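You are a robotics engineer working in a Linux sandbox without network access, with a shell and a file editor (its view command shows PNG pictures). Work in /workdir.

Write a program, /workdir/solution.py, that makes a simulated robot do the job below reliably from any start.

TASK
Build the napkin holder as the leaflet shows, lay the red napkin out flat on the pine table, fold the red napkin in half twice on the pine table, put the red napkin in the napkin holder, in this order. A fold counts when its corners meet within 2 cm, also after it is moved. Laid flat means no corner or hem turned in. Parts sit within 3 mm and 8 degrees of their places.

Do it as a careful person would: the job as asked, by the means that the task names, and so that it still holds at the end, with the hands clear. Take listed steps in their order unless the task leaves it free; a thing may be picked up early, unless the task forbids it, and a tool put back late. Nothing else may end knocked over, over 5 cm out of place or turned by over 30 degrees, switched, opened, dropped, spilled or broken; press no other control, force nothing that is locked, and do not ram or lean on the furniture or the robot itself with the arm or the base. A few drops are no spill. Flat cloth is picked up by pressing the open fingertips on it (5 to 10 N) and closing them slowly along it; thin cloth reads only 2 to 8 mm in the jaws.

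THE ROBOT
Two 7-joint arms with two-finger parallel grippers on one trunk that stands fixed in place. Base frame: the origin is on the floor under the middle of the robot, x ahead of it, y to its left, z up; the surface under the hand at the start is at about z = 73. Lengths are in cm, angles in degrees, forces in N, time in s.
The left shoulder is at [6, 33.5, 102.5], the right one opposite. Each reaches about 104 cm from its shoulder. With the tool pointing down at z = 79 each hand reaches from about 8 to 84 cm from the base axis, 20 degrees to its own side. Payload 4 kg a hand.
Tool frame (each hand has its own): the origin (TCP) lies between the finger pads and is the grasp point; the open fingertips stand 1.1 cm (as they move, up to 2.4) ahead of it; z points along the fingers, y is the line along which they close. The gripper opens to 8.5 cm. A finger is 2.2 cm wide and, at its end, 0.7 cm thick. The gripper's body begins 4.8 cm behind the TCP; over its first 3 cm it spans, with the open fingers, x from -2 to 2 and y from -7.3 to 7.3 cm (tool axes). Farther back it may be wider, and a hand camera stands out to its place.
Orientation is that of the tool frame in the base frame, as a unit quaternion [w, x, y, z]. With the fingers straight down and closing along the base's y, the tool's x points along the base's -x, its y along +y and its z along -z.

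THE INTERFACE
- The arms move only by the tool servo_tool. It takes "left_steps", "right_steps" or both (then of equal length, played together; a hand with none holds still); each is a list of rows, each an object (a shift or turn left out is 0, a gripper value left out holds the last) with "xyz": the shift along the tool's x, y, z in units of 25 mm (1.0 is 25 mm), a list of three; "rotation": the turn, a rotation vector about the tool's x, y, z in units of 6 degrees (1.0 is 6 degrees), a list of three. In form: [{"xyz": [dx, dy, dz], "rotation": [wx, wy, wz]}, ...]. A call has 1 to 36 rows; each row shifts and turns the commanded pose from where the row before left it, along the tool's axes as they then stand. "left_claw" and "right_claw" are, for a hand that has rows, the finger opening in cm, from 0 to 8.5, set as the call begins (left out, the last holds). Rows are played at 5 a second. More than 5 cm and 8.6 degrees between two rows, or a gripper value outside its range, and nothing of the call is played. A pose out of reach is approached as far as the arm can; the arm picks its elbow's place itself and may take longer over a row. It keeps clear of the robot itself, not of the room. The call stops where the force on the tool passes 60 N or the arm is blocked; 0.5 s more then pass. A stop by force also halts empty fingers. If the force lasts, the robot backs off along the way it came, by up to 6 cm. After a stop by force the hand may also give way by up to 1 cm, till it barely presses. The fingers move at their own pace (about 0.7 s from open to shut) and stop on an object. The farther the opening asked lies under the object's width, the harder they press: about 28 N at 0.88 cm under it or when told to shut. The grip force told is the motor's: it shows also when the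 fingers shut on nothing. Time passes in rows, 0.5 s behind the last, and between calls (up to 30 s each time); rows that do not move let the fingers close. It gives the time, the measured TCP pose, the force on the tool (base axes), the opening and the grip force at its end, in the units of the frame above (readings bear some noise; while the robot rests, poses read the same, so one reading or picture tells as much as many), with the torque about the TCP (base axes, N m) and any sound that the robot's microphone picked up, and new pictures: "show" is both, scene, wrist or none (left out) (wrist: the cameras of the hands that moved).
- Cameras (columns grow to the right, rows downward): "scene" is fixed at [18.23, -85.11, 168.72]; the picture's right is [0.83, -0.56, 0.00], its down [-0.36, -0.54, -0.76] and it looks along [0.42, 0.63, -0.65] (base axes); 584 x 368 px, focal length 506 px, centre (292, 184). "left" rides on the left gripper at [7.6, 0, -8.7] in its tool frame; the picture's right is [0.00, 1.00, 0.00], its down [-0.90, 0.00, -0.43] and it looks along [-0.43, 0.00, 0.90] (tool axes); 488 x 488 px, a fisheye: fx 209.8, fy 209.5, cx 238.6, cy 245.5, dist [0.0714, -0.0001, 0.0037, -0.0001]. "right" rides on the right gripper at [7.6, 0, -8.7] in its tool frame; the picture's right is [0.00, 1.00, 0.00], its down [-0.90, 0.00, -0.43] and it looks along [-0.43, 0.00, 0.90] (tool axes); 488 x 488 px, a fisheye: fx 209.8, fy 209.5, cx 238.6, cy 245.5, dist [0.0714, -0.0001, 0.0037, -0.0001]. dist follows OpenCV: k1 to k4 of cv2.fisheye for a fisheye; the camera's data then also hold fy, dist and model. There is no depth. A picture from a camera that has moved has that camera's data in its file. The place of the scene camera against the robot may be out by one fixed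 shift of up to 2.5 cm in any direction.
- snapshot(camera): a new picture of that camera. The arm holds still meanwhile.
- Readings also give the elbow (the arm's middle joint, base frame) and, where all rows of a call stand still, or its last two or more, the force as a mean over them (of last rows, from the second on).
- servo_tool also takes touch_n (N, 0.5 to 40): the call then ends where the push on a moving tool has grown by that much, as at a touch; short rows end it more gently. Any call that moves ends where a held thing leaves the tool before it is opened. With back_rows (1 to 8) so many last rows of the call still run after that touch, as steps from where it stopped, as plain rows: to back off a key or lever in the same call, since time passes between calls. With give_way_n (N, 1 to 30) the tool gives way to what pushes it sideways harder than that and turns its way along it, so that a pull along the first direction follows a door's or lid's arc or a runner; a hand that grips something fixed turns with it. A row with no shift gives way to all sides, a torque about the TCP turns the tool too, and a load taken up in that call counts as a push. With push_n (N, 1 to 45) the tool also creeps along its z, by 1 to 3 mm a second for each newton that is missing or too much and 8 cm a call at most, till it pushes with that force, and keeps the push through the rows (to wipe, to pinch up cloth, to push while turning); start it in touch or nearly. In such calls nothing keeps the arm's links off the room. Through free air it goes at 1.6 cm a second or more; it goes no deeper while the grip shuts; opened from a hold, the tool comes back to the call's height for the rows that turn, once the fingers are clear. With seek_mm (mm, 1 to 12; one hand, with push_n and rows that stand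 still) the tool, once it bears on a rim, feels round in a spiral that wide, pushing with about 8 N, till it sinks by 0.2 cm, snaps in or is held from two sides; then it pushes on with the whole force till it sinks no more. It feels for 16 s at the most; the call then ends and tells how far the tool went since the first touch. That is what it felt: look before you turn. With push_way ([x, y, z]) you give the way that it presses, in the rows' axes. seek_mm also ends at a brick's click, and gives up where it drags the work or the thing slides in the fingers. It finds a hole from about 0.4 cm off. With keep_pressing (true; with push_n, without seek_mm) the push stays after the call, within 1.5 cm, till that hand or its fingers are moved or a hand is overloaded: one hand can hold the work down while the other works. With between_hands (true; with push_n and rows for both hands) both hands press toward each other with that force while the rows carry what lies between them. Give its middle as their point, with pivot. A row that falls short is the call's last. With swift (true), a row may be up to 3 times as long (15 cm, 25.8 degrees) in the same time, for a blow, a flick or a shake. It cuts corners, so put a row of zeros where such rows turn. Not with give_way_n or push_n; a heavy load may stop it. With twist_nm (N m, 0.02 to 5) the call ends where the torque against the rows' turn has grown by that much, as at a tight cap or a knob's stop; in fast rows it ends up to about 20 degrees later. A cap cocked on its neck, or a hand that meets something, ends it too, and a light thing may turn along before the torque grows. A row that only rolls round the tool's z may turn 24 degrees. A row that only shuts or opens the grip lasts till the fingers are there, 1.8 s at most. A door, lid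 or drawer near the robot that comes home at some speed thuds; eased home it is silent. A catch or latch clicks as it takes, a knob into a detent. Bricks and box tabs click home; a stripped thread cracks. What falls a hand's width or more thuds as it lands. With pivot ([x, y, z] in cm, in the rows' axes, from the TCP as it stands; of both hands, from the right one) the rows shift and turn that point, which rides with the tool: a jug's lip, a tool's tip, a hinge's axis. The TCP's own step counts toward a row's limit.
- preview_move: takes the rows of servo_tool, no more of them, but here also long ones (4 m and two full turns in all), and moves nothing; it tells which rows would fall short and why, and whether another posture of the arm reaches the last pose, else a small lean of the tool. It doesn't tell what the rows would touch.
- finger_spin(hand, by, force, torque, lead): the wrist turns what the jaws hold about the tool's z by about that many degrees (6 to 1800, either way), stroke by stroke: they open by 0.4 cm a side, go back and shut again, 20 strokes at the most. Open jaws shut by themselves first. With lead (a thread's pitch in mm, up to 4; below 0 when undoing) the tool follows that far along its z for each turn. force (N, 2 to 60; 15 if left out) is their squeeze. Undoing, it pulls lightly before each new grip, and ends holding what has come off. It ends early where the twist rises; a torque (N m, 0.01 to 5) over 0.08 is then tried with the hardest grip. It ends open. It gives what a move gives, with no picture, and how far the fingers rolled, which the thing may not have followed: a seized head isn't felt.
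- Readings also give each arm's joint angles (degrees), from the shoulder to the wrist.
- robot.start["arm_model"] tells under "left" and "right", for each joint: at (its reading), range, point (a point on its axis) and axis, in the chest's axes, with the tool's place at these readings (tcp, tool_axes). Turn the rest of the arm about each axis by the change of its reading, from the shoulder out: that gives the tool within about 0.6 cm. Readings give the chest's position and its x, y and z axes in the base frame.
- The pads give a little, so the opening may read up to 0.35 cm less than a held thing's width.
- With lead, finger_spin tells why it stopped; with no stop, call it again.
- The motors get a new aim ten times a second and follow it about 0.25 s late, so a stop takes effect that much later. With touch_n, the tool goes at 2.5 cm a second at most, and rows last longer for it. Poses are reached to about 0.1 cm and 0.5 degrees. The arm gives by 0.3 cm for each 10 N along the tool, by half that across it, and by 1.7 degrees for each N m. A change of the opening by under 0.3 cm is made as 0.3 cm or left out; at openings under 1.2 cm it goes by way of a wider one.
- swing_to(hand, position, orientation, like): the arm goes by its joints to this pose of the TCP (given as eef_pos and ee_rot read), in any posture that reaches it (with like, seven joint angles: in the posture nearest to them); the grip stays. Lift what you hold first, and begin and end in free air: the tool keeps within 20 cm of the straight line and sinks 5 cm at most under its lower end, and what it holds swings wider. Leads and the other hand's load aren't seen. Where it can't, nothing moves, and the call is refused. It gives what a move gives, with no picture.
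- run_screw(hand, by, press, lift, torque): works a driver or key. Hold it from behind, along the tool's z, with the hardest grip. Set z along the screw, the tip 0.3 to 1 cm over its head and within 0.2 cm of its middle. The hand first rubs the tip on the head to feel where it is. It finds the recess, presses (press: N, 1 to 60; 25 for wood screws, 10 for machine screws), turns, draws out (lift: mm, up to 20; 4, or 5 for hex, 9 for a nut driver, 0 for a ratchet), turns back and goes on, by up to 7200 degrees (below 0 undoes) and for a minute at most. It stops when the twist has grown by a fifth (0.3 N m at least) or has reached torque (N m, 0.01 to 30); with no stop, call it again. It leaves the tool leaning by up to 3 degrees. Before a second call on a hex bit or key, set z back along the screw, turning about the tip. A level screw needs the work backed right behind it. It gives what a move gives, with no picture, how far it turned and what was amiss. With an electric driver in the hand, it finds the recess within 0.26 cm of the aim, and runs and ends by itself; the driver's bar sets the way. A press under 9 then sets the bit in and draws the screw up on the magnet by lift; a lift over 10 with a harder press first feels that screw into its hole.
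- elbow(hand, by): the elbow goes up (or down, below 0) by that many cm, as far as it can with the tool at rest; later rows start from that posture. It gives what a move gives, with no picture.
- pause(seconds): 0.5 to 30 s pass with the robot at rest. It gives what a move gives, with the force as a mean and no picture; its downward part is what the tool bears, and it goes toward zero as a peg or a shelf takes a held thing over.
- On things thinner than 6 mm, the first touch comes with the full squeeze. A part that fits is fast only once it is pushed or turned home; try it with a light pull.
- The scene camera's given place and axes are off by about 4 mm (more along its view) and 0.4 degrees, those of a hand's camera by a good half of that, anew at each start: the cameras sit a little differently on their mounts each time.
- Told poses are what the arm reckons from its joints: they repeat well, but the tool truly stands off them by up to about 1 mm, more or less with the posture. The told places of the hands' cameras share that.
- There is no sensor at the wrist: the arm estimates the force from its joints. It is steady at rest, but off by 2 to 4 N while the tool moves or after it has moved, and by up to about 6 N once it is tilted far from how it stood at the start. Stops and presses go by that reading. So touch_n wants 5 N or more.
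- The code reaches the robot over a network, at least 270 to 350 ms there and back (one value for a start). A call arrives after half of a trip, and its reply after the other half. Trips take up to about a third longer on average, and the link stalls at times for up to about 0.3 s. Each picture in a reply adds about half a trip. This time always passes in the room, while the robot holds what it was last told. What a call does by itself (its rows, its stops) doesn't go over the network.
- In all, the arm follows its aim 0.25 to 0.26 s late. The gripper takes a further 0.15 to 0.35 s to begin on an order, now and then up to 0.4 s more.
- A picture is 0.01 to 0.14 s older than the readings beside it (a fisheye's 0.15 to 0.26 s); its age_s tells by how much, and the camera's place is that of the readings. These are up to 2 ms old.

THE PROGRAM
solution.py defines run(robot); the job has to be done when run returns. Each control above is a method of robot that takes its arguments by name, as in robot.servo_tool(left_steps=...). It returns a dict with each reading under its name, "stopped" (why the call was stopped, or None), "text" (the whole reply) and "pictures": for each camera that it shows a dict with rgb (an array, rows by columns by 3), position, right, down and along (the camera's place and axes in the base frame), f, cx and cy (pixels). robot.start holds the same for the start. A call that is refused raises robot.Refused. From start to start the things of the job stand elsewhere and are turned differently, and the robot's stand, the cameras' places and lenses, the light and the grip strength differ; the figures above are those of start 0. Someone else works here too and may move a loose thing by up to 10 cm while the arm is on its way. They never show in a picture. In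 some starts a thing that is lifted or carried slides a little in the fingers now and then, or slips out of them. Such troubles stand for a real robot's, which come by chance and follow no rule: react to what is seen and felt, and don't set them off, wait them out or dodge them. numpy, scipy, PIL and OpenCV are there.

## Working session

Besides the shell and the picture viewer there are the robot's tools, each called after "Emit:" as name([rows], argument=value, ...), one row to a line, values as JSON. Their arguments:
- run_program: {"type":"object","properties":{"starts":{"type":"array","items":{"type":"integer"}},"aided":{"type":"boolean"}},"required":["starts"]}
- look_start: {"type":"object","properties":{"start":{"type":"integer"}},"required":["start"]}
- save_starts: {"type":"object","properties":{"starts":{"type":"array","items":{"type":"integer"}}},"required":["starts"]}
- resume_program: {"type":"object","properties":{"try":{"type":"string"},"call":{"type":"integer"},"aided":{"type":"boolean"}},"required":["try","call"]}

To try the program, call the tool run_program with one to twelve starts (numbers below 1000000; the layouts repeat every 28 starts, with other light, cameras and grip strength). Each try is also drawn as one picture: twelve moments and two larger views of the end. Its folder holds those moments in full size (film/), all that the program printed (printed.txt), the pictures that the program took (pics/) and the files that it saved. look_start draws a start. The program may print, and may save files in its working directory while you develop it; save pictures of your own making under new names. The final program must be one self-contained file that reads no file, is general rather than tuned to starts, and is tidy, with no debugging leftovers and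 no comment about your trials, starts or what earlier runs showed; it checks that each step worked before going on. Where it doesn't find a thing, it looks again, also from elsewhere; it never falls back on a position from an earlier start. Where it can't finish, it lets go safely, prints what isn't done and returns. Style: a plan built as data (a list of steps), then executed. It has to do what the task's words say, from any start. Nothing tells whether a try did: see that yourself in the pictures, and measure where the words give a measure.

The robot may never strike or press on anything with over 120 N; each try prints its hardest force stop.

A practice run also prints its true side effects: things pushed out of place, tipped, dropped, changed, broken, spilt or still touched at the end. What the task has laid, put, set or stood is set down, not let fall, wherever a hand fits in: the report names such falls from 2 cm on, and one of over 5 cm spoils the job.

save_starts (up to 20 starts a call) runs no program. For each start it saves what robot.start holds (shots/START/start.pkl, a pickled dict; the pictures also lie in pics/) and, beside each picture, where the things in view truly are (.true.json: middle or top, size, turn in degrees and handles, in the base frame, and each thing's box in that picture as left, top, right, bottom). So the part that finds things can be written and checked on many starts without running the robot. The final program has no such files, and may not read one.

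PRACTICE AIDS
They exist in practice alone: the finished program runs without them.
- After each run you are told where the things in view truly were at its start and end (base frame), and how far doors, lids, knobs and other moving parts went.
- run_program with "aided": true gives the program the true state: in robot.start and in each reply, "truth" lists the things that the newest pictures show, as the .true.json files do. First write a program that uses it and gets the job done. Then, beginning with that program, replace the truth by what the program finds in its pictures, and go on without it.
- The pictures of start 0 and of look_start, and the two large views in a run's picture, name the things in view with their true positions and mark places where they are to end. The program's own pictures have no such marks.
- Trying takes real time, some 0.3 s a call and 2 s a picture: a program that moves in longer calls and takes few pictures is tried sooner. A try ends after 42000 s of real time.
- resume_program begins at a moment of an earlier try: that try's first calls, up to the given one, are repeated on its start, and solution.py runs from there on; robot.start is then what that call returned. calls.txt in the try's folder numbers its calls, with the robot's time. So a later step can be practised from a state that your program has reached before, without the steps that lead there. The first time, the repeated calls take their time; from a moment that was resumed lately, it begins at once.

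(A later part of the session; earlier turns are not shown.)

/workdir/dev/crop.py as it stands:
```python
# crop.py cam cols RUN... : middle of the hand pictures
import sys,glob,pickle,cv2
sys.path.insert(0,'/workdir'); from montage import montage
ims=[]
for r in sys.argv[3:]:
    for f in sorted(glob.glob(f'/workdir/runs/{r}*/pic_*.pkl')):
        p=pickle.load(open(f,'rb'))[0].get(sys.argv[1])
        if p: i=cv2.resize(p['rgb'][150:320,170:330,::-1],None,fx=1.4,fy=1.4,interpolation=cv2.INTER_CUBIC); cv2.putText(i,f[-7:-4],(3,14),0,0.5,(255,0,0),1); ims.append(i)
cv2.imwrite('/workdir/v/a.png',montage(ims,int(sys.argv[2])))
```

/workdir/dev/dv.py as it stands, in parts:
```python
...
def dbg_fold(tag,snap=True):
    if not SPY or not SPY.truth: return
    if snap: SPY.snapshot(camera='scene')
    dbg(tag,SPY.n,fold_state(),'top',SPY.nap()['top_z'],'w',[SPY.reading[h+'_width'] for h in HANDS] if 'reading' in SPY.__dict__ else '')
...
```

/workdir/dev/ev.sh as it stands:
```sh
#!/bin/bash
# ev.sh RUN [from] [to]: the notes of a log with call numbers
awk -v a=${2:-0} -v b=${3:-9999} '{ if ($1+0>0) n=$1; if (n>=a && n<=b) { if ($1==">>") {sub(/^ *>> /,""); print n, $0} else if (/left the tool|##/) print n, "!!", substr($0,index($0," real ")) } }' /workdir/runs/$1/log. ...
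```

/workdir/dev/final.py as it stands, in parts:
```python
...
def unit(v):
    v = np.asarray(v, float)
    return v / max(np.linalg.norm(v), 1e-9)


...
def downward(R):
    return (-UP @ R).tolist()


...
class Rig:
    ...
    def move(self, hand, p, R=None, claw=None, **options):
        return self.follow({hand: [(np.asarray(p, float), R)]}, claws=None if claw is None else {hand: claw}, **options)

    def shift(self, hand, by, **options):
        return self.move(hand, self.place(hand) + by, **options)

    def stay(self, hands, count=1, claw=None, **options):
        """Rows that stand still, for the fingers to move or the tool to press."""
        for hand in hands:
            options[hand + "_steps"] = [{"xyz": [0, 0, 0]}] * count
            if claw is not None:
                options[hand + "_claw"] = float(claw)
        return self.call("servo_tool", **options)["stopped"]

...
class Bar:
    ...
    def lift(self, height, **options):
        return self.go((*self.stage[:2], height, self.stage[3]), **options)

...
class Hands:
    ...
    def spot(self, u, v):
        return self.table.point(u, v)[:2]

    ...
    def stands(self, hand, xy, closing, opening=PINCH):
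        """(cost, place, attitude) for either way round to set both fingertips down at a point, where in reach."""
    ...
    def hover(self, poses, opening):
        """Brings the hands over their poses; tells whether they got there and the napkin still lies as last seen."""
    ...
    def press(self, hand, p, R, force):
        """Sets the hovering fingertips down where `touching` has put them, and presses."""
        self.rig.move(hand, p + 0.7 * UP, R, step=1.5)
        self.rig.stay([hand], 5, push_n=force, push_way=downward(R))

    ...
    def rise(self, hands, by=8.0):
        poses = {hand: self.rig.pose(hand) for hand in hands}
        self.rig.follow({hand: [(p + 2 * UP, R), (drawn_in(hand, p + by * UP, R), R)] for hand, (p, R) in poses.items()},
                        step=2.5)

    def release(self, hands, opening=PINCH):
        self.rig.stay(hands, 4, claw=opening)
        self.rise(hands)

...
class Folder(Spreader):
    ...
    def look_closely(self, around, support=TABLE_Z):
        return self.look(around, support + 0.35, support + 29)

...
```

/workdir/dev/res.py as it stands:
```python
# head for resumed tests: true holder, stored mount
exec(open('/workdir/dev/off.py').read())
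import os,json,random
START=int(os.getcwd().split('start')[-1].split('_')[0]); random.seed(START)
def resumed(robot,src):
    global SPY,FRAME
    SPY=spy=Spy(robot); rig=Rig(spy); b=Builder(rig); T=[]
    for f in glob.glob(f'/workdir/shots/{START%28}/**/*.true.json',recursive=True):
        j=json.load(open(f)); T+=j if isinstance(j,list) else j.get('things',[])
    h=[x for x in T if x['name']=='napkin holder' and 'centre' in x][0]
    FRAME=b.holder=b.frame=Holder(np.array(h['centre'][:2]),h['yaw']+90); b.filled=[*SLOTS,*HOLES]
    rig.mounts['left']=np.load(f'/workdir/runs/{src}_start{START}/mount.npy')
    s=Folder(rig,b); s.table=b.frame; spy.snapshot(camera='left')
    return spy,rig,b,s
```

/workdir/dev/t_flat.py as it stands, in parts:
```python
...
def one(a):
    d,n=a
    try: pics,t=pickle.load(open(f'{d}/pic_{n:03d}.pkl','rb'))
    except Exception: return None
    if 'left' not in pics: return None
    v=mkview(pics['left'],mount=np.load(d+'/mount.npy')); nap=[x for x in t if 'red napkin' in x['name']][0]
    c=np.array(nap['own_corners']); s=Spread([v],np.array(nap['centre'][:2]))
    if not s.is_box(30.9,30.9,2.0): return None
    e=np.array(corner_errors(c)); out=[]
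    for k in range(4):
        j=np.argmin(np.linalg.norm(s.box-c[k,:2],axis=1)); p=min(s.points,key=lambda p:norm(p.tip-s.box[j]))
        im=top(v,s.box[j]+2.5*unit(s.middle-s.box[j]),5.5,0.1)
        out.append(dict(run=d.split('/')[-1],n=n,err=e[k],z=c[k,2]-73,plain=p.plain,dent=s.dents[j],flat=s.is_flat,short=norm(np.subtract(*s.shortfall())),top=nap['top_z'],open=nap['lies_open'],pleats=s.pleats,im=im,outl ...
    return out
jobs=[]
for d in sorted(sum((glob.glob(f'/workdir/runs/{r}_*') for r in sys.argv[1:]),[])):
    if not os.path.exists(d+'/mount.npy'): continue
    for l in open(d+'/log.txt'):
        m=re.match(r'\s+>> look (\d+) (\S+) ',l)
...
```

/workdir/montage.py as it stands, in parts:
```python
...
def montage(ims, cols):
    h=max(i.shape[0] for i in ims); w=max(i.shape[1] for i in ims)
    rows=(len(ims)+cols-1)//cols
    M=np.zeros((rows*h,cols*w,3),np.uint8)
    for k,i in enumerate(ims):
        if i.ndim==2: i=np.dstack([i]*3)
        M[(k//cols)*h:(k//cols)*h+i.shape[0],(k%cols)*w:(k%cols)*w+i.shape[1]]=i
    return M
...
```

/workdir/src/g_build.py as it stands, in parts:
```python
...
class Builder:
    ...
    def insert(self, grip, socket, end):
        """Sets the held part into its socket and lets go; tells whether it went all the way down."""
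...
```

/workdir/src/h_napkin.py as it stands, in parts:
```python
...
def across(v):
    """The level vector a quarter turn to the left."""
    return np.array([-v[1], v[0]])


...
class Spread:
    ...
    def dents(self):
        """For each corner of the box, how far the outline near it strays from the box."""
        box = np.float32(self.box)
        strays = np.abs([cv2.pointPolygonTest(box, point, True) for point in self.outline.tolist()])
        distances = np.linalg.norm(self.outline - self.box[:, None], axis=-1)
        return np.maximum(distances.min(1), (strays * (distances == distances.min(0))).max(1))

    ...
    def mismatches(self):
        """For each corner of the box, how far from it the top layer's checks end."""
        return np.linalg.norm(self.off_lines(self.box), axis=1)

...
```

Emit:
resume_program(try="051_start1011", call=294, aided=true)

```text
start 1011: the program ran to its end; ended at 626 s after 29 calls; force stops 0; side effects: none; picture: runs/057_start1011/film.png
truly, at the start (base frame, cm): napkin holder middle [69.4, -4.7, 75.0], turned -98.0 degrees; long picket fence middle [78.8, -29.0, 76.3], turned -98.0 degrees; long picket fence middle [63.1, -23.9, 76.3], turned 77.0 degrees; long picket fence middle [70.6, -28.5, 76.3], turned -131.0 degrees; turned green tree middle [68.4, -38.9, 76.2], turned 139.0 degrees; turned green tree middle [61.0, -41.4, 74.3], turned -166.0 degrees; turned green tree middle [46.5, -25.2, 76.2], turned 42.0 degrees; turned green tree middle [51.6, -11.6, 76.2], turned 23.0 degrees; red napkin middle [79.8, 27.4, 74.6], its own corners [[85.2, 32.0, 73.1], [86.3, 22.6, 73.2], [80.0, 18.2, 73.1], [71.8, 37.9, 73.1]], 33% lying open; pine table top [63.5, -25.4, 73.0],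 turned -98.0 degrees; napkin holder top [69.4, -4.7, 75.8], turned -98.0 degrees
truly, at the end (base frame, cm): napkin holder middle [69.2, -5.4, 75.0], turned -99.0 degrees; long picket fence middle [67.5, -16.5, 77.1], turned 171.0 degrees; long picket fence middle [70.9, 5.7, 77.1], turned -9.0 degrees; long picket fence middle [80.3, -7.2, 77.1], turned -99.0 degrees; turned green tree middle [78.5, -18.2, 78.2], turned 62.0 degrees; turned green tree middle [59.9, 7.4, 78.2], turned -110.0 degrees; turned green tree middle [56.4, -14.8, 78.2], turned 59.0 degrees; turned green tree middle [82.0, 3.9, 78.2], turned 42.0 degrees; red napkin middle [47.2, 36.9, 73.2], its own corners [[57.3, 50.6, 73.4], [50.8, 20.4, 73.7], [52.0, 20.1, 73.2], [57.1, 51.5, 73.1]], 50% lying open; pine table top [63.5, -25.4, 73.0], turned -98.0 degrees; napkin holder top [69.2, -5.4, 75.8], turned -99.0 degrees; brown project board middle [68.3, -12.9, 73.6], turned -98.0 degrees
```

Emit:
resume_program(try="051_start1015", call=287, aided=true)

```text
start 1015: the program ran to its end; ended at 652 s after 29 calls; force stops 0; side effects: none; picture: runs/058_start1015/film.png
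truly, at the start (base frame, cm): napkin holder middle [65.4, -14.5, 75.0], turned -97.0 degrees; long picket fence middle [58.1, -49.6, 73.6], turned 20.0 degrees; long picket fence middle [67.6, -40.7, 76.3], turned 112.0 degrees; long picket fence middle [74.4, -41.9, 76.3], turned 63.0 degrees; turned green tree middle [61.0, -34.4, 77.4], turned -56.0 degrees; turned green tree middle [59.7, -40.2, 77.4], turned -69.0 degrees; turned green tree middle [54.5, -34.1, 77.4], turned -164.0 degrees; turned green tree middle [47.8, -22.8, 76.2], turned -117.0 degrees; red napkin middle [76.7, 23.4, 74.6], its own corners [[79.9, 24.8, 73.1], [81.3, 17.2, 73.1], [73.6, 13.2, 73.1], [72.3, 35.4, 73.1]], 31% lying open; pine table top [60.5, -33.8, 73.0], turned -96.0 degrees; napkin holder top [65.4, -14.5, 75.8], turned -97.0 degrees; brown project board middle [64.5, -22.7, 73.6], turned -97.0 degrees
truly, at the end (base frame, cm): napkin holder middle [65.2, -15.1, 75.0], turned -95.0 degrees; long picket fence middle [64.1, -26.3, 77.1], turned 175.0 degrees; long picket fence middle [76.4, -16.2, 77.1], turned -95.0 degrees; long picket fence middle [66.3, -3.9, 77.1], turned -5.0 degrees; turned green tree middle [75.3, -27.3, 78.2], turned -83.0 degrees; turned green tree middle [55.1, -2.9, 78.2], turned -34.0 degrees; turned green tree middle [77.4, -5.0, 78.2], turned -137.0 degrees; turned green tree middle [53.0, -25.1, 78.2], turned -111.0 degrees; red napkin middle [42.4, 27.0, 73.2], its own corners [[52.5, 41.1, 73.1], [46.2, 10.8, 73.2], [47.4, 10.0, 73.1], [52.3, 41.5, 73.1]], 51% lying open; pine table top [60.5, -33.8, 73.0], turned -96.0 degrees; napkin holder top [65.2, -15.1, 75.8], turned -95.0 degrees; brown project board middle [64.5, -22.7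, 73.6], turned -97.0 degrees
```

```bash
cd /workdir && for r in 057_start1011 058_start1015; do bash dev/ev.sh $r | cut -c1-120; done; python dev/crop.py right 8 057 058
```

```text
5 slack1 5 0-3 0.0 -0.8 -0.1 | 1-2 2.1 1.1 2.2 top 93.3 w [0.16, 0.2]
7 slack2.5 7 0-3 0.1 -0.7 -0.2 | 1-2 2.3 2.0 1.7 top 93.3 w [0.16, 0.2]
9 slack5 9 0-3 0.1 -0.7 -0.3 | 1-2 1.8 2.5 1.6 top 93.3 w [0.16, 0.2]
11 slack0 11 0-3 0.0 -1.0 0.0 | 1-2 2.9 1.6 2.0 top 93.3 w [0.16, 0.2]
13 back 13 0-3 0.3 -0.9 0.3 | 1-2 -2.7 -0.2 0.4 top 75.2 w [0.16, 0.2]
18 look 18 0.51 top 75.3 err [19.1, 14.3, 14.3, 12.3] box [15.2 30.5 15.3 30.8] [0.2 0.4 0.4 0.2] short 10.0
18 F1 18 0-3 0.3 -0.9 0.3 | 1-2 -2.6 -0.2 0.5 top 75.3 w [8.52, 3.48]
18 3.65625
20 lies 928 0.91
23 pressed 23 0-3 0.3 -0.9 0.3 | 1-2 -2.6 -0.2 0.5 top 74.7 w [8.52, 5.01]
25 opened 25 0-3 0.3 -0.9 0.3 | 1-2 -1.1 0.1 0.6 top 74.4 w [8.52, 8.52]
29 look 29 0.5 top 74.4 err [14.0, 15.0, 15.0, 17.7] box [15.3 30.4 15.2 30.6] [0.3 0.5 0.5 0.3] short 9.1
29 F1 29 0-3 0.3 -0.9 0.3 | 1-2 -1.2 0.1 0.5 top 74.4 w [8.52, 8.52]
29 0.0625
5 slack1 5 0-3 -0.0 -0.5 0.0 | 1-2 2.1 2.0 2.3 top 93.2 w [0.2, 0.2]
7 slack2.5 7 0-3 0.0 -0.4 -0.1 | 1-2 1.3 2.2 2.2 top 93.3 w [0.2, 0.2]
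9 slack5 9 0-3 0.0 -0.4 -0.1 | 1-2 0.4 2.3 2.0 top 93.2 w [0.2, 0.2]
11 slack0 11 0-3 -0.1 -0.8 0.0 | 1-2 2.5 1.9 2.4 top 93.3 w [0.2, 0.2]
13 back 13 0-3 0.2 -0.3 0.0 | 1-2 -2.3 0.7 0.1 top 75.3 w [0.2, 0.2]
18 look 18 0.51 top 74.6 err [7.5, 14.5, 14.5, 24.1] box [15.3 30.7 15.3 31.1] [0.3 0.5 0.5 0.3] short 9.0
18 F1 18 0-3 0.2 -0.3 0.0 | 1-2 -2.1 0.6 0.1 top 74.6 w [8.51, 3.53]
18 7.6875
20 lies 936 0.92
23 pressed 23 0-3 0.2 -0.3 0.0 | 1-2 -1.7 0.9 0.1 top 74.6 w [8.51, 5.04]
25 opened 25 0-3 0.2 -0.4 0.0 | 1-2 -1.3 0.6 0.1 top 74.3 w [8.51, 8.51]
29 look 29 0.51 top 74.4 err [0.1, 0.2, 29.9, 31.5] box [15.4 30.8 15.2 31. ] [0.3 0.6 0.6 0.3] short 8.9
29 F1 29 0-3 0.2 -0.4 0.0 | 1-2 -1.3 0.6 0.1 top 74.4 w [8.51, 8.51]
29 1.21875
```

```bash
cd /workdir && cat > solution.py <<'EOF'
exec(open('/workdir/dev/res.py').read())
def run(robot):
    spy,rig,b,s=resumed(robot,'051' if START>1000 else '046')
    def shot(t):
        spy.snapshot(camera='right'); dbg_fold(t,0)
    def look():
        sp=s.look_closely(s.spot(CLAMP_ROW,LANE+2)); dbg_fold('F1',0); o=np.argsort(sp.box@s.way(10))[2:]; dbg(round(sp.pleats,1),np.round(sp.mismatches[o],1),np.round(sp.dents[o],1)); return sp
    bar=Bar(rig,s.table); w=bar.width; u,v,h,a=bar.stage
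    bar.go(*[(u-22+ahead,v,height,0) for ahead, height in ((22, 17.5), (19, 14), (13, 10.5), (6, 4.5), (0, 0.9))],step=1.2)
    s.release(HANDS,3.5)
    sp=look()
    for k in range(2):
        near=max(sp.box,key=lambda c:c@s.way(-135)); far=max(sp.box,key=lambda c:c@s.way(-45))
        out=unit(far-near); inn=across(out)
        for d in (4.6,7.5,10.4):
            _,p,R=s.stands('left',near+d*out+2.0*inn,out,5.0)[0]
            if d<5: s.hover({'left':(p,R)},5.0)
            else: rig.move('left',p+2*UP,R,claw=5.0,step=1)
            s.press('left',p,R,5.0)
            rig.stay(['left'],5,claw=8.5,push_n=5.0,push_way=downward(R)); rig.shift('left',2*UP); shot('opened')
        s.rise(['left']); sp=look()
EOF
```

```text
(no output)
```

Emit:
resume_program(try="051_start1015", call=287, aided=true)

```text
start 1015: the program ran to its end; ended at 696 s after 53 calls; force stops 0; side effects: none; picture: runs/059_start1015/film.png
truly, at the start (base frame, cm): napkin holder middle [65.4, -14.5, 75.0], turned -97.0 degrees; long picket fence middle [58.1, -49.6, 73.6], turned 20.0 degrees; long picket fence middle [67.6, -40.7, 76.3], turned 112.0 degrees; long picket fence middle [74.4, -41.9, 76.3], turned 63.0 degrees; turned green tree middle [61.0, -34.4, 77.4], turned -56.0 degrees; turned green tree middle [59.7, -40.2, 77.4], turned -69.0 degrees; turned green tree middle [54.5, -34.1, 77.4], turned -164.0 degrees; turned green tree middle [47.8, -22.8, 76.2], turned -117.0 degrees; red napkin middle [76.7, 23.4, 74.6], its own corners [[79.9, 24.8, 73.1], [81.3, 17.2, 73.1], [73.6, 13.2, 73.1], [72.3, 35.4, 73.1]], 31% lying open; pine table top [60.5, -33.8, 73.0], turned -96.0 degrees; napkin holder top [65.4, -14.5, 75.8], turned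 -97.0 degrees; brown project board middle [64.5, -22.7, 73.6], turned -97.0 degrees
truly, at the end (base frame, cm): napkin holder middle [65.2, -15.1, 75.0], turned -95.0 degrees; long picket fence middle [64.1, -26.3, 77.1], turned 175.0 degrees; long picket fence middle [76.4, -16.2, 77.1], turned -95.0 degrees; long picket fence middle [66.3, -3.9, 77.1], turned -5.0 degrees; turned green tree middle [75.3, -27.3, 78.2], turned -83.0 degrees; turned green tree middle [55.1, -2.9, 78.2], turned -34.0 degrees; turned green tree middle [77.4, -5.0, 78.2], turned -137.0 degrees; turned green tree middle [53.0, -25.1, 78.2], turned -111.0 degrees; red napkin middle [43.1, 27.2, 73.1], its own corners [[52.6, 41.6, 73.1], [48.6, 11.2, 73.2], [48.6, 10.5, 73.1], [52.4, 42.0, 73.1]], 51% lying open; pine table top [60.5, -33.8, 73.0], turned -96.0 degrees; napkin holder top [65.2, -15.1, 75.8], turned -95.0 degrees; brown project board middle [64.5, -22.7, 73.6], turned -97.0 degrees
```

Emit:
resume_program(try="051_start1011", call=294, aided=true)

```text
start 1011: the program ran to its end; ended at 666 s after 53 calls; force stops 0; side effects: none; picture: runs/060_start1011/film.png
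truly, at the start (base frame, cm): napkin holder middle [69.4, -4.7, 75.0], turned -98.0 degrees; long picket fence middle [78.8, -29.0, 76.3], turned -98.0 degrees; long picket fence middle [63.1, -23.9, 76.3], turned 77.0 degrees; long picket fence middle [70.6, -28.5, 76.3], turned -131.0 degrees; turned green tree middle [68.4, -38.9, 76.2], turned 139.0 degrees; turned green tree middle [61.0, -41.4, 74.3], turned -166.0 degrees; turned green tree middle [46.5, -25.2, 76.2], turned 42.0 degrees; turned green tree middle [51.6, -11.6, 76.2], turned 23.0 degrees; red napkin middle [79.8, 27.4, 74.6], its own corners [[85.2, 32.0, 73.1], [86.3, 22.6, 73.2], [80.0, 18.2, 73.1], [71.8, 37.9, 73.1]], 33% lying open; pine table top [63.5, -25.4, 73.0], turned -98.0 degrees; napkin holder top [69.4, -4.7, 75.8], turned -98.0 degrees
truly, at the end (base frame, cm): napkin holder middle [69.2, -5.4, 75.0], turned -99.0 degrees; long picket fence middle [67.5, -16.5, 77.1], turned 171.0 degrees; long picket fence middle [70.9, 5.7, 77.1], turned -9.0 degrees; long picket fence middle [80.3, -7.2, 77.1], turned -99.0 degrees; turned green tree middle [78.5, -18.2, 78.2], turned 62.0 degrees; turned green tree middle [59.9, 7.4, 78.2], turned -110.0 degrees; turned green tree middle [56.4, -14.8, 78.2], turned 59.0 degrees; turned green tree middle [82.0, 3.9, 78.2], turned 42.0 degrees; red napkin middle [47.0, 36.7, 73.2], its own corners [[57.4, 50.4, 73.4], [49.6, 20.0, 73.6], [51.8, 19.8, 73.1], [57.1, 51.2, 73.1]], 51% lying open; pine table top [63.5, -25.4, 73.0], turned -98.0 degrees; napkin holder top [69.2, -5.4, 75.8], turned -99.0 degrees; brown project board middle [68.3, -12.9, 73.6], turned -98.0 degrees
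```

Emit:
resume_program(try="046_start2", call=339, aided=true)

```text
start 2: the program ran to its end; ended at 794 s after 53 calls; force stops 0; side effects: none; picture: runs/061_start2/film.png
truly, at the start (base frame, cm): napkin holder middle [66.6, -3.2, 75.0], turned -95.0 degrees; long picket fence middle [68.8, -38.4, 75.1], turned 155.0 degrees; long picket fence middle [72.0, -26.5, 76.3], turned -95.0 degrees; long picket fence middle [62.9, -23.1, 76.3], turned -149.0 degrees; turned green tree middle [76.7, -29.4, 77.4], turned 173.0 degrees; turned green tree middle [58.9, -40.7, 74.3], turned -136.0 degrees; turned green tree middle [54.4, -19.4, 77.4], turned -122.0 degrees; turned green tree middle [54.9, -27.3, 77.4], turned 177.0 degrees; red napkin middle [85.5, 27.2, 74.5], its own corners [[88.8, 30.2, 73.1], [92.7, 23.7, 73.5], [87.0, 14.4, 73.2], [76.0, 36.8, 73.1]], 35% lying open; pine table top [62.4, -24.5, 73.0], turned -95.0 degrees; napkin holder top [66.6, -3.2, 75.8], turned -95.0 degrees; brown project board middle [65.9, -11.4, 73.6], turned -95.0 degrees
truly, at the end (base frame, cm): napkin holder middle [66.8, -3.9, 75.0], turned -95.0 degrees; long picket fence middle [78.0, -4.8, 77.1], turned -95.0 degrees; long picket fence middle [65.8, -15.0, 77.1], turned 175.0 degrees; long picket fence middle [67.8, 7.3, 77.1], turned 175.0 degrees; turned green tree middle [79.0, 6.3, 78.2], turned -167.0 degrees; turned green tree middle [54.7, -14.1, 78.2], turned -143.0 degrees; turned green tree middle [56.7, 8.2, 78.2], turned -81.0 degrees; turned green tree middle [77.0, -16.1, 78.2], turned -173.0 degrees; red napkin middle [42.6, 37.5, 73.2], its own corners [[52.4, 51.0, 73.8], [43.6, 20.7, 73.2], [48.6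, 21.2, 73.2], [52.3, 52.3, 73.2]], 51% lying open; pine table top [62.4, -24.5, 73.0], turned -95.0 degrees; napkin holder top [66.8, -3.9, 75.8], turned -95.0 degrees; brown project board middle [65.9, -11.4, 73.6], turned -95.0 degrees
```

```bash
cd /workdir && for r in 059_start1015 060_start1011 061_start2; do X='look|lies' bash dev/ev.sh $r | cut -c1-80; done; python - <<'EOF'
import cv2,sys,glob
sys.path.insert(0,'/workdir'); from montage import montage
cv2.imwrite('v/a.png',montage([cv2.imread(f)[80:300] for r in ('059','060','061') for f in sorted(glob.glob(f'runs/{r}_*/top_*.png'))],3))
EOF
```

```text
9 look 9 0.51 top 75.3 err [11.6, 14.7, 14.7, 19.9] box [15.3 30.5 15.4 31.1] [0
9 F1 9 0-3 0.2 -0.4 0.0 | 1-2 -1.7 0.3 0.1 top 75.3 w [8.51, 3.53]
9 3.1 [1.2 0.3] [0.6 0.6]
11 lies 262 0.99
16 opened 16 0-3 0.2 -0.4 0.0 | 1-2 -1.4 0.1 0.1 top 74.0 w [8.51, 3.53]
22 opened 22 0-3 0.3 -0.4 0.0 | 1-2 -0.9 0.4 0.1 top 74.1 w [8.51, 3.53]
28 opened 28 0-3 0.3 -0.4 0.0 | 1-2 -0.8 0.3 0.1 top 74.1 w [8.51, 3.53]
31 look 31 0.51 top 74.1 err [0.1, 0.1, 30.3, 31.6] box [15.4 30.6 15.2 31.1] [0
31 F1 31 0-3 0.3 -0.4 0.0 | 1-2 -0.8 0.3 0.1 top 74.1 w [8.51, 3.53]
31 0.0 [0.9 0.4] [0.5 0.4]
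33 lies 260 0.97
38 opened 38 0-3 0.2 -0.4 0.0 | 1-2 -0.1 0.7 0.1 top 74.0 w [8.51, 3.53]
44 opened 44 0-3 0.2 -0.4 0.0 | 1-2 0.0 0.7 0.1 top 74.0 w [8.51, 3.53]
50 opened 50 0-3 0.2 -0.4 0.0 | 1-2 -0.1 0.7 0.1 top 74.0 w [8.51, 3.53]
53 look 53 0.51 top 74.0 err [31.0, 31.3, 0.3, 0.3] box [14.9 30.6 15.3 31.1] [0
53 F1 53 0-3 0.2 -0.4 0.0 | 1-2 -0.1 0.7 0.1 top 74.0 w [8.51, 3.53]
53 0.0 [0.4 0.3] [0.5 0.3]
9 look 9 0.5 top 75.2 err [18.1, 14.3, 14.3, 13.5] box [15.1 30.4 15.4 30.9] [0.
9 F1 9 0-3 0.4 -0.8 0.3 | 1-2 -2.5 -0.1 0.5 top 75.2 w [8.52, 3.48]
9 5.4 [2.  0.6] [0.3 0.6]
11 lies 247 0.96
16 opened 16 0-3 0.4 -0.8 0.3 | 1-2 -2.4 -0.0 0.5 top 74.6 w [8.52, 3.48]
22 opened 22 0-3 0.4 -0.8 0.3 | 1-2 -2.6 -0.3 0.4 top 74.6 w [8.52, 3.48]
28 opened 28 0-3 0.4 -0.8 0.3 | 1-2 -2.7 -0.3 0.4 top 74.6 w [8.52, 3.48]
31 look 31 0.51 top 74.6 err [21.2, 14.3, 14.2, 10.3] box [15.3 30.6 15.3 30.7] 
31 F1 31 0-3 0.4 -0.8 0.3 | 1-2 -2.7 -0.3 0.4 top 74.6 w [8.52, 3.48]
31 4.2 [2.1 0.6] [0.4 0.5]
33 lies 249 0.96
38 opened 38 0-3 0.4 -0.8 0.3 | 1-2 -2.2 -0.1 0.5 top 74.4 w [8.52, 3.48]
44 opened 44 0-3 0.4 -0.8 0.3 | 1-2 -2.1 -0.1 0.5 top 74.4 w [8.52, 3.48]
50 opened 50 0-3 0.4 -0.8 0.3 | 1-2 -2.2 -0.1 0.5 top 74.4 w [8.52, 3.48]
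53 look 53 0.51 top 74.4 err [19.5, 14.5, 14.5, 12.1] box [15.4 30.6 15.2 30.6] 
53 F1 53 0-3 0.4 -0.8 0.3 | 1-2 -2.2 -0.1 0.5 top 74.4 w [8.52, 3.48]
53 2.0 [2.1 0.6] [0.5 0.5]
9 look 9 0.5 top 75.3 err [19.2, 13.8, 13.8, 12.1] box [15.6 30.2 15.2 30.9] [0.
9 F1 9 0-3 0.2 -1.2 0.7 | 1-2 -3.5 -0.2 0.0 top 75.3 w [8.48, 3.48]
9 8.6 [2.  0.6] [0.6 0.7]
11 lies 246 0.98
16 opened 16 0-3 0.1 -1.2 0.6 | 1-2 -3.4 -0.3 0.0 top 75.2 w [8.48, 3.48]
22 opened 22 0-3 0.1 -1.2 0.6 | 1-2 -3.9 -0.7 0.0 top 75.2 w [8.53, 3.48]
28 opened 28 0-3 0.1 -1.2 0.6 | 1-2 -3.9 -0.7 0.0 top 75.2 w [8.53, 3.48]
31 look 31 0.51 top 75.2 err [24.3, 13.6, 13.6, 6.8] box [15.5 30.9 15.2 30.5] [
31 F1 31 0-3 0.1 -1.2 0.6 | 1-2 -3.9 -0.7 0.0 top 75.2 w [8.53, 3.48]
31 9.0 [1.9 1. ] [0.6 0.6]
33 lies 253 0.98
38 opened 38 0-3 0.1 -1.1 0.6 | 1-2 -3.9 -0.7 0.0 top 75.2 w [8.48, 3.48]
44 opened 44 0-3 0.2 -1.3 0.6 | 1-2 -4.9 -0.9 -0.1 top 75.8 w [8.48, 3.48]
50 opened 50 0-3 0.2 -1.3 0.6 | 1-2 -4.9 -0.9 0.0 top 75.5 w [8.48, 3.48]
53 look 53 0.51 top 75.5 err [24.9, 13.1, 13.1, 6.3] box [15.5 30.9 15.3 30.3] [
53 F1 53 0-3 0.2 -1.3 0.6 | 1-2 -4.9 -0.9 0.0 top 75.5 w [8.48, 3.48]
53 9.6 [1.7 1.3] [0.6 0.6]
```

View /workdir/v/a.png

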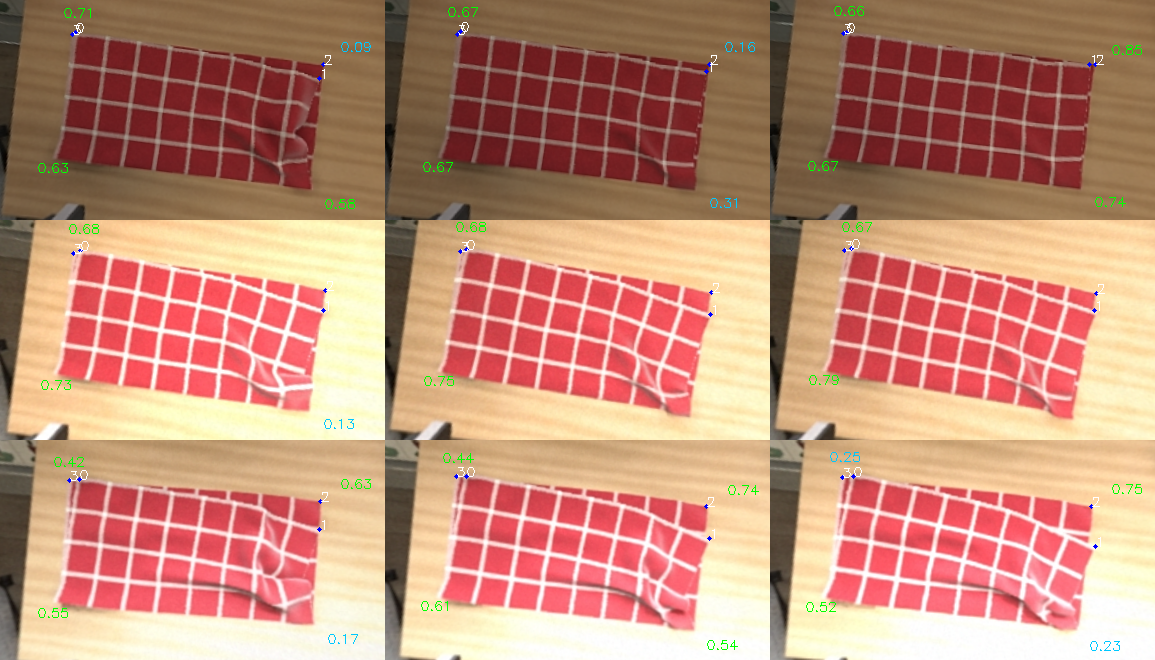

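```bash
cd /workdir && python - <<'EOF'
s=open('solution.py').read()
s=s[:s.index('    for k in range(2):')]+'''    for k in range(4):
        near=max(sp.box,key=lambda c:c@s.way(-135)); far=max(sp.box,key=lambda c:c@s.way(-45))
        out=unit(far-near); inn=across(out)
        _,p,R=s.stands('left',near+3.9*out+1.8*inn,out,6.0)[0]
        s.hover({'left':(p,R)},6.0)
        s.press('left',p,R,5.0); spy.snapshot(camera='left')
        rig.stay(['left'],5,claw=8.5,push_n=5.0,push_way=downward(R))
        s.rise(['left']); sp=look()
'''
open('solution.py','w').write(s)
open('dev/tm.py','w').write('''import cv2,sys,glob
sys.path.insert(0,'/workdir'); from montage import montage
cv2.imwrite('/workdir/v/a.png',montage([cv2.imread(f)[80:300,40:344] for r in sys.argv[2:] for f in sorted(glob.glob(f'/workdir/runs/{r}*/top_*.png'))],int(sys.argv[1])))
''')
EOF
```

```text
(no output)
```

Emit:
resume_program(try="046_start2", call=339, aided=true)

```text
start 2: the program ran to its end; ended at 791 s after 45 calls; force stops 0; side effects: none; picture: runs/062_start2/film.png
truly, at the start (base frame, cm): napkin holder middle [66.6, -3.2, 75.0], turned -95.0 degrees; long picket fence middle [68.8, -38.4, 75.1], turned 155.0 degrees; long picket fence middle [72.0, -26.5, 76.3], turned -95.0 degrees; long picket fence middle [62.9, -23.1, 76.3], turned -149.0 degrees; turned green tree middle [76.7, -29.4, 77.4], turned 173.0 degrees; turned green tree middle [58.9, -40.7, 74.3], turned -136.0 degrees; turned green tree middle [54.4, -19.4, 77.4], turned -122.0 degrees; turned green tree middle [54.9, -27.3, 77.4], turned 177.0 degrees; red napkin middle [85.5, 27.2, 74.5], its own corners [[88.8, 30.2, 73.1], [92.7, 23.7, 73.5], [87.0, 14.4, 73.2], [76.0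, 36.8, 73.1]], 35% lying open; pine table top [62.4, -24.5, 73.0], turned -95.0 degrees; napkin holder top [66.6, -3.2, 75.8], turned -95.0 degrees; brown project board middle [65.9, -11.4, 73.6], turned -95.0 degrees
truly, at the end (base frame, cm): napkin holder middle [66.8, -3.9, 75.0], turned -95.0 degrees; long picket fence middle [78.0, -4.8, 77.1], turned -95.0 degrees; long picket fence middle [65.8, -15.0, 77.1], turned 175.0 degrees; long picket fence middle [67.8, 7.3, 77.1], turned 175.0 degrees; turned green tree middle [79.0, 6.3, 78.2], turned -167.0 degrees; turned green tree middle [54.7, -14.1, 78.2], turned -143.0 degrees; turned green tree middle [56.7, 8.2, 78.2], turned -81.0 degrees; turned green tree middle [77.0, -16.1, 78.2], turned -173.0 degrees; red napkin middle [43.3, 37.7, 73.2], its own corners [[52.4, 51.6, 73.8], [46.5, 21.6, 73.3], [49.7, 21.6, 73.2], [52.3, 52.8, 73.2]], 51% lying open; pine table top [62.4, -24.5, 73.0], turned -95.0 degrees; napkin holder top [66.8, -3.9, 75.8], turned -95.0 degrees; brown project board middle [65.9, -11.4, 73.6], turned -95.0 degrees
```

Emit:
resume_program(try="051_start1011", call=294, aided=true)

```text
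start 1011: the program ran to its end; ended at 666 s after 45 calls; force stops 0; side effects: none; picture: runs/063_start1011/film.png
truly, at the start (base frame, cm): napkin holder middle [69.4, -4.7, 75.0], turned -98.0 degrees; long picket fence middle [78.8, -29.0, 76.3], turned -98.0 degrees; long picket fence middle [63.1, -23.9, 76.3], turned 77.0 degrees; long picket fence middle [70.6, -28.5, 76.3], turned -131.0 degrees; turned green tree middle [68.4, -38.9, 76.2], turned 139.0 degrees; turned green tree middle [61.0, -41.4, 74.3], turned -166.0 degrees; turned green tree middle [46.5, -25.2, 76.2], turned 42.0 degrees; turned green tree middle [51.6, -11.6, 76.2], turned 23.0 degrees; red napkin middle [79.8, 27.4, 74.6], its own corners [[85.2, 32.0, 73.1], [86.3, 22.6, 73.2], [80.0, 18.2, 73.1], [71.8, 37.9, 73.1]], 33% lying open; pine table top [63.5, -25.4, 73.0], turned -98.0 degrees; napkin holder top [69.4, -4.7, 75.8], turned -98.0 degrees
truly, at the end (base frame, cm): napkin holder middle [69.2, -5.4, 75.0], turned -99.0 degrees; long picket fence middle [67.5, -16.5, 77.1], turned 171.0 degrees; long picket fence middle [70.9, 5.7, 77.1], turned -9.0 degrees; long picket fence middle [80.3, -7.2, 77.1], turned -99.0 degrees; turned green tree middle [78.5, -18.2, 78.2], turned 62.0 degrees; turned green tree middle [59.9, 7.4, 78.2], turned -110.0 degrees; turned green tree middle [56.4, -14.8, 78.2], turned 59.0 degrees; turned green tree middle [82.0, 3.9, 78.2], turned 42.0 degrees; red napkin middle [47.4, 36.9, 73.2], its own corners [[57.4, 50.8, 73.4], [50.5, 20.4, 73.7], [52.6, 20.2, 73.1], [57.1, 51.6, 73.1]], 50% lying open; pine table top [63.5, -25.4, 73.0], turned -98.0 degrees; napkin holder top [69.2, -5.4, 75.8],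 turned -99.0 degrees; brown project board middle [68.3, -12.9, 73.6], turned -98.0 degrees
```

```bash
cd /workdir && for r in 062_start2 063_start1011; do bash dev/ev.sh $r | grep -vE 'look|lies' | cut -c1-80; done; python dev/tm.py 5 062 063
```

```text
9 F1 9 0-3 0.2 -1.2 0.6 | 1-2 -3.5 -0.3 0.0 top 75.4 w [8.48, 3.48]
9 8.9 [2.  0.9] [0.5 0.5]
18 F1 18 0-3 0.2 -1.2 0.6 | 1-2 -3.2 -0.3 0.1 top 75.3 w [8.53, 3.48]
18 7.9 [2.  0.8] [0.5 0.5]
27 F1 27 0-3 0.2 -1.2 0.6 | 1-2 -3.2 -0.3 0.1 top 75.3 w [8.53, 3.48]
27 8.1 [2.  0.9] [0.4 0.6]
36 F1 36 0-3 0.2 -1.2 0.6 | 1-2 -3.2 -0.3 0.1 top 75.3 w [8.53, 3.48]
36 8.1 [1.9 0.9] [0.5 0.7]
45 F1 45 0-3 0.2 -1.2 0.6 | 1-2 -3.2 -0.3 0.1 top 75.3 w [8.53, 3.48]
45 8.2 [1.9 0.9] [0.5 0.6]
9 F1 9 0-3 0.4 -0.8 0.3 | 1-2 -2.5 -0.1 0.5 top 75.2 w [8.52, 3.48]
9 5.2 [2.  0.6] [0.3 0.6]
18 F1 18 0-3 0.4 -0.8 0.3 | 1-2 -2.4 -0.0 0.5 top 75.0 w [8.52, 3.48]
18 4.6 [1.8 0.5] [0.5 0.6]
27 F1 27 0-3 0.4 -0.8 0.3 | 1-2 -2.3 -0.1 0.6 top 74.9 w [8.48, 3.48]
27 3.4 [1.9 0.4] [0.4 0.6]
36 F1 36 0-3 0.4 -0.8 0.3 | 1-2 -2.3 -0.1 0.6 top 74.9 w [8.48, 3.48]
36 3.6 [1.8 0.5] [0.3 0.6]
45 F1 45 0-3 0.4 -0.8 0.3 | 1-2 -2.1 -0.1 0.6 top 74.9 w [8.48, 3.48]
45 2.8 [1.8 0.5] [0.3 0.7]
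```

View /workdir/v/a.png

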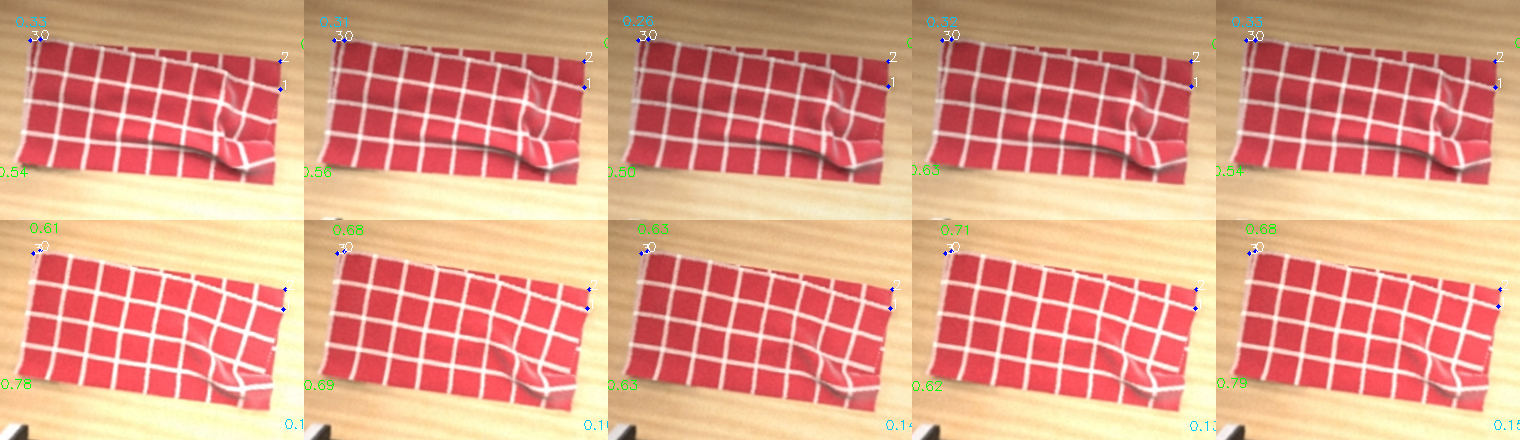

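```bash
cd /workdir && cat > solution.py <<'EOF'
exec(open('/workdir/dev/res.py').read())
def run(robot):
    spy,rig,b,s=resumed(robot,'051' if START>1000 else '046')
    def shot(t):
        spy.snapshot(camera='right'); dbg_fold(t,0)
    bar=Bar(rig,s.table); w=bar.width; u,v,h,a=bar.stage
    for h in (2,4,6,9,12,15,19):
        bar.lift(h,step=1.2); shot(f'h{h}')
EOF
```

```text
(no output)
```

Emit:
resume_program(try="051_start1011", call=291, aided=true)

```text
start 1011: the program ran to its end; ended at 586 s after 17 calls; force stops 0; side effects: napkin is still touched; picture: runs/064_start1011/film.png
truly, at the start (base frame, cm): napkin holder middle [69.4, -4.7, 75.0], turned -98.0 degrees; long picket fence middle [78.8, -29.0, 76.3], turned -98.0 degrees; long picket fence middle [63.1, -23.9, 76.3], turned 77.0 degrees; long picket fence middle [70.6, -28.5, 76.3], turned -131.0 degrees; turned green tree middle [68.4, -38.9, 76.2], turned 139.0 degrees; turned green tree middle [61.0, -41.4, 74.3], turned -166.0 degrees; turned green tree middle [46.5, -25.2, 76.2], turned 42.0 degrees; turned green tree middle [51.6, -11.6, 76.2], turned 23.0 degrees; red napkin middle [79.8, 27.4, 74.6], its own corners [[85.2, 32.0, 73.1], [86.3, 22.6, 73.2], [80.0, 18.2, 73.1], [71.8, 37.9, 73.1]], 33% lying open; pine table top [63.5, -25.4, 73.0], turned -98.0 degrees; napkin holder top [69.4, -4.7, 75.8], turned -98.0 degrees
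truly, at the end (base frame, cm): napkin holder middle [69.2, -5.4, 75.0], turned -99.0 degrees; long picket fence middle [67.5, -16.5, 77.1], turned 171.0 degrees; long picket fence middle [70.9, 5.7, 77.1], turned -9.0 degrees; long picket fence middle [80.3, -7.2, 77.1], turned -99.0 degrees; turned green tree middle [78.5, -18.2, 78.2], turned 62.0 degrees; turned green tree middle [59.9, 7.4, 78.2], turned -110.0 degrees; turned green tree middle [56.4, -14.8, 78.2], turned 59.0 degrees; turned green tree middle [82.0, 3.9, 78.2], turned 42.0 degrees; red napkin middle [53.1, 33.6, 85.4], its own corners [[56.0, 48.2, 77.6], [51.5, 18.6, 80.2], [49.5, 18.0, 78.0], [56.1, 49.0, 77.6]], 10% lying open; pine table top [63.5, -25.4, 73.0], turned -98.0 degrees; napkin holder top [69.2, -5.4, 75.8], turned -99.0 degrees; carton leaflet middle [82.9, 79.3, 86.3], turned -98.0 degrees; brown project board middle [68.3, -12.9, 73.6], turned -98.0 degrees
```

```bash
cd /workdir && bash dev/ev.sh 064_start1011 | cut -c1-80; sed -i 's/\[150:320,170:330,::-1\],None,fx=1.4,fy=1.4/[40:320,150:370,::-1],None,fx=1.4,fy=1.4/' dev/crop.py; python dev/crop.py right 4 064
```

```text
5 h2 5 0-3 27.4 -1.7 0.1 | 1-2 25.8 -1.1 -0.3 top 76.3 w [0.16, 0.2]
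7 h4 7 0-3 25.9 -1.6 0.1 | 1-2 23.7 -0.9 -0.4 top 78.3 w [0.16, 0.2]
9 h6 9 0-3 23.7 -1.6 0.1 | 1-2 20.8 -1.0 -0.4 top 80.3 w [0.16, 0.2]
11 h9 11 0-3 18.6 -1.5 0.1 | 1-2 14.6 -1.0 -0.3 top 83.3 w [0.16, 0.2]
13 h12 13 0-3 12.3 -1.2 0.0 | 1-2 6.0 0.1 0.2 top 86.3 w [0.16, 0.2]
15 h15 15 0-3 0.0 -0.8 0.0 | 1-2 2.0 0.9 2.1 top 89.3 w [0.16, 0.2]
17 h19 17 0-3 0.0 -0.9 0.0 | 1-2 1.9 0.9 2.2 top 93.2 w [0.16, 0.2]
```

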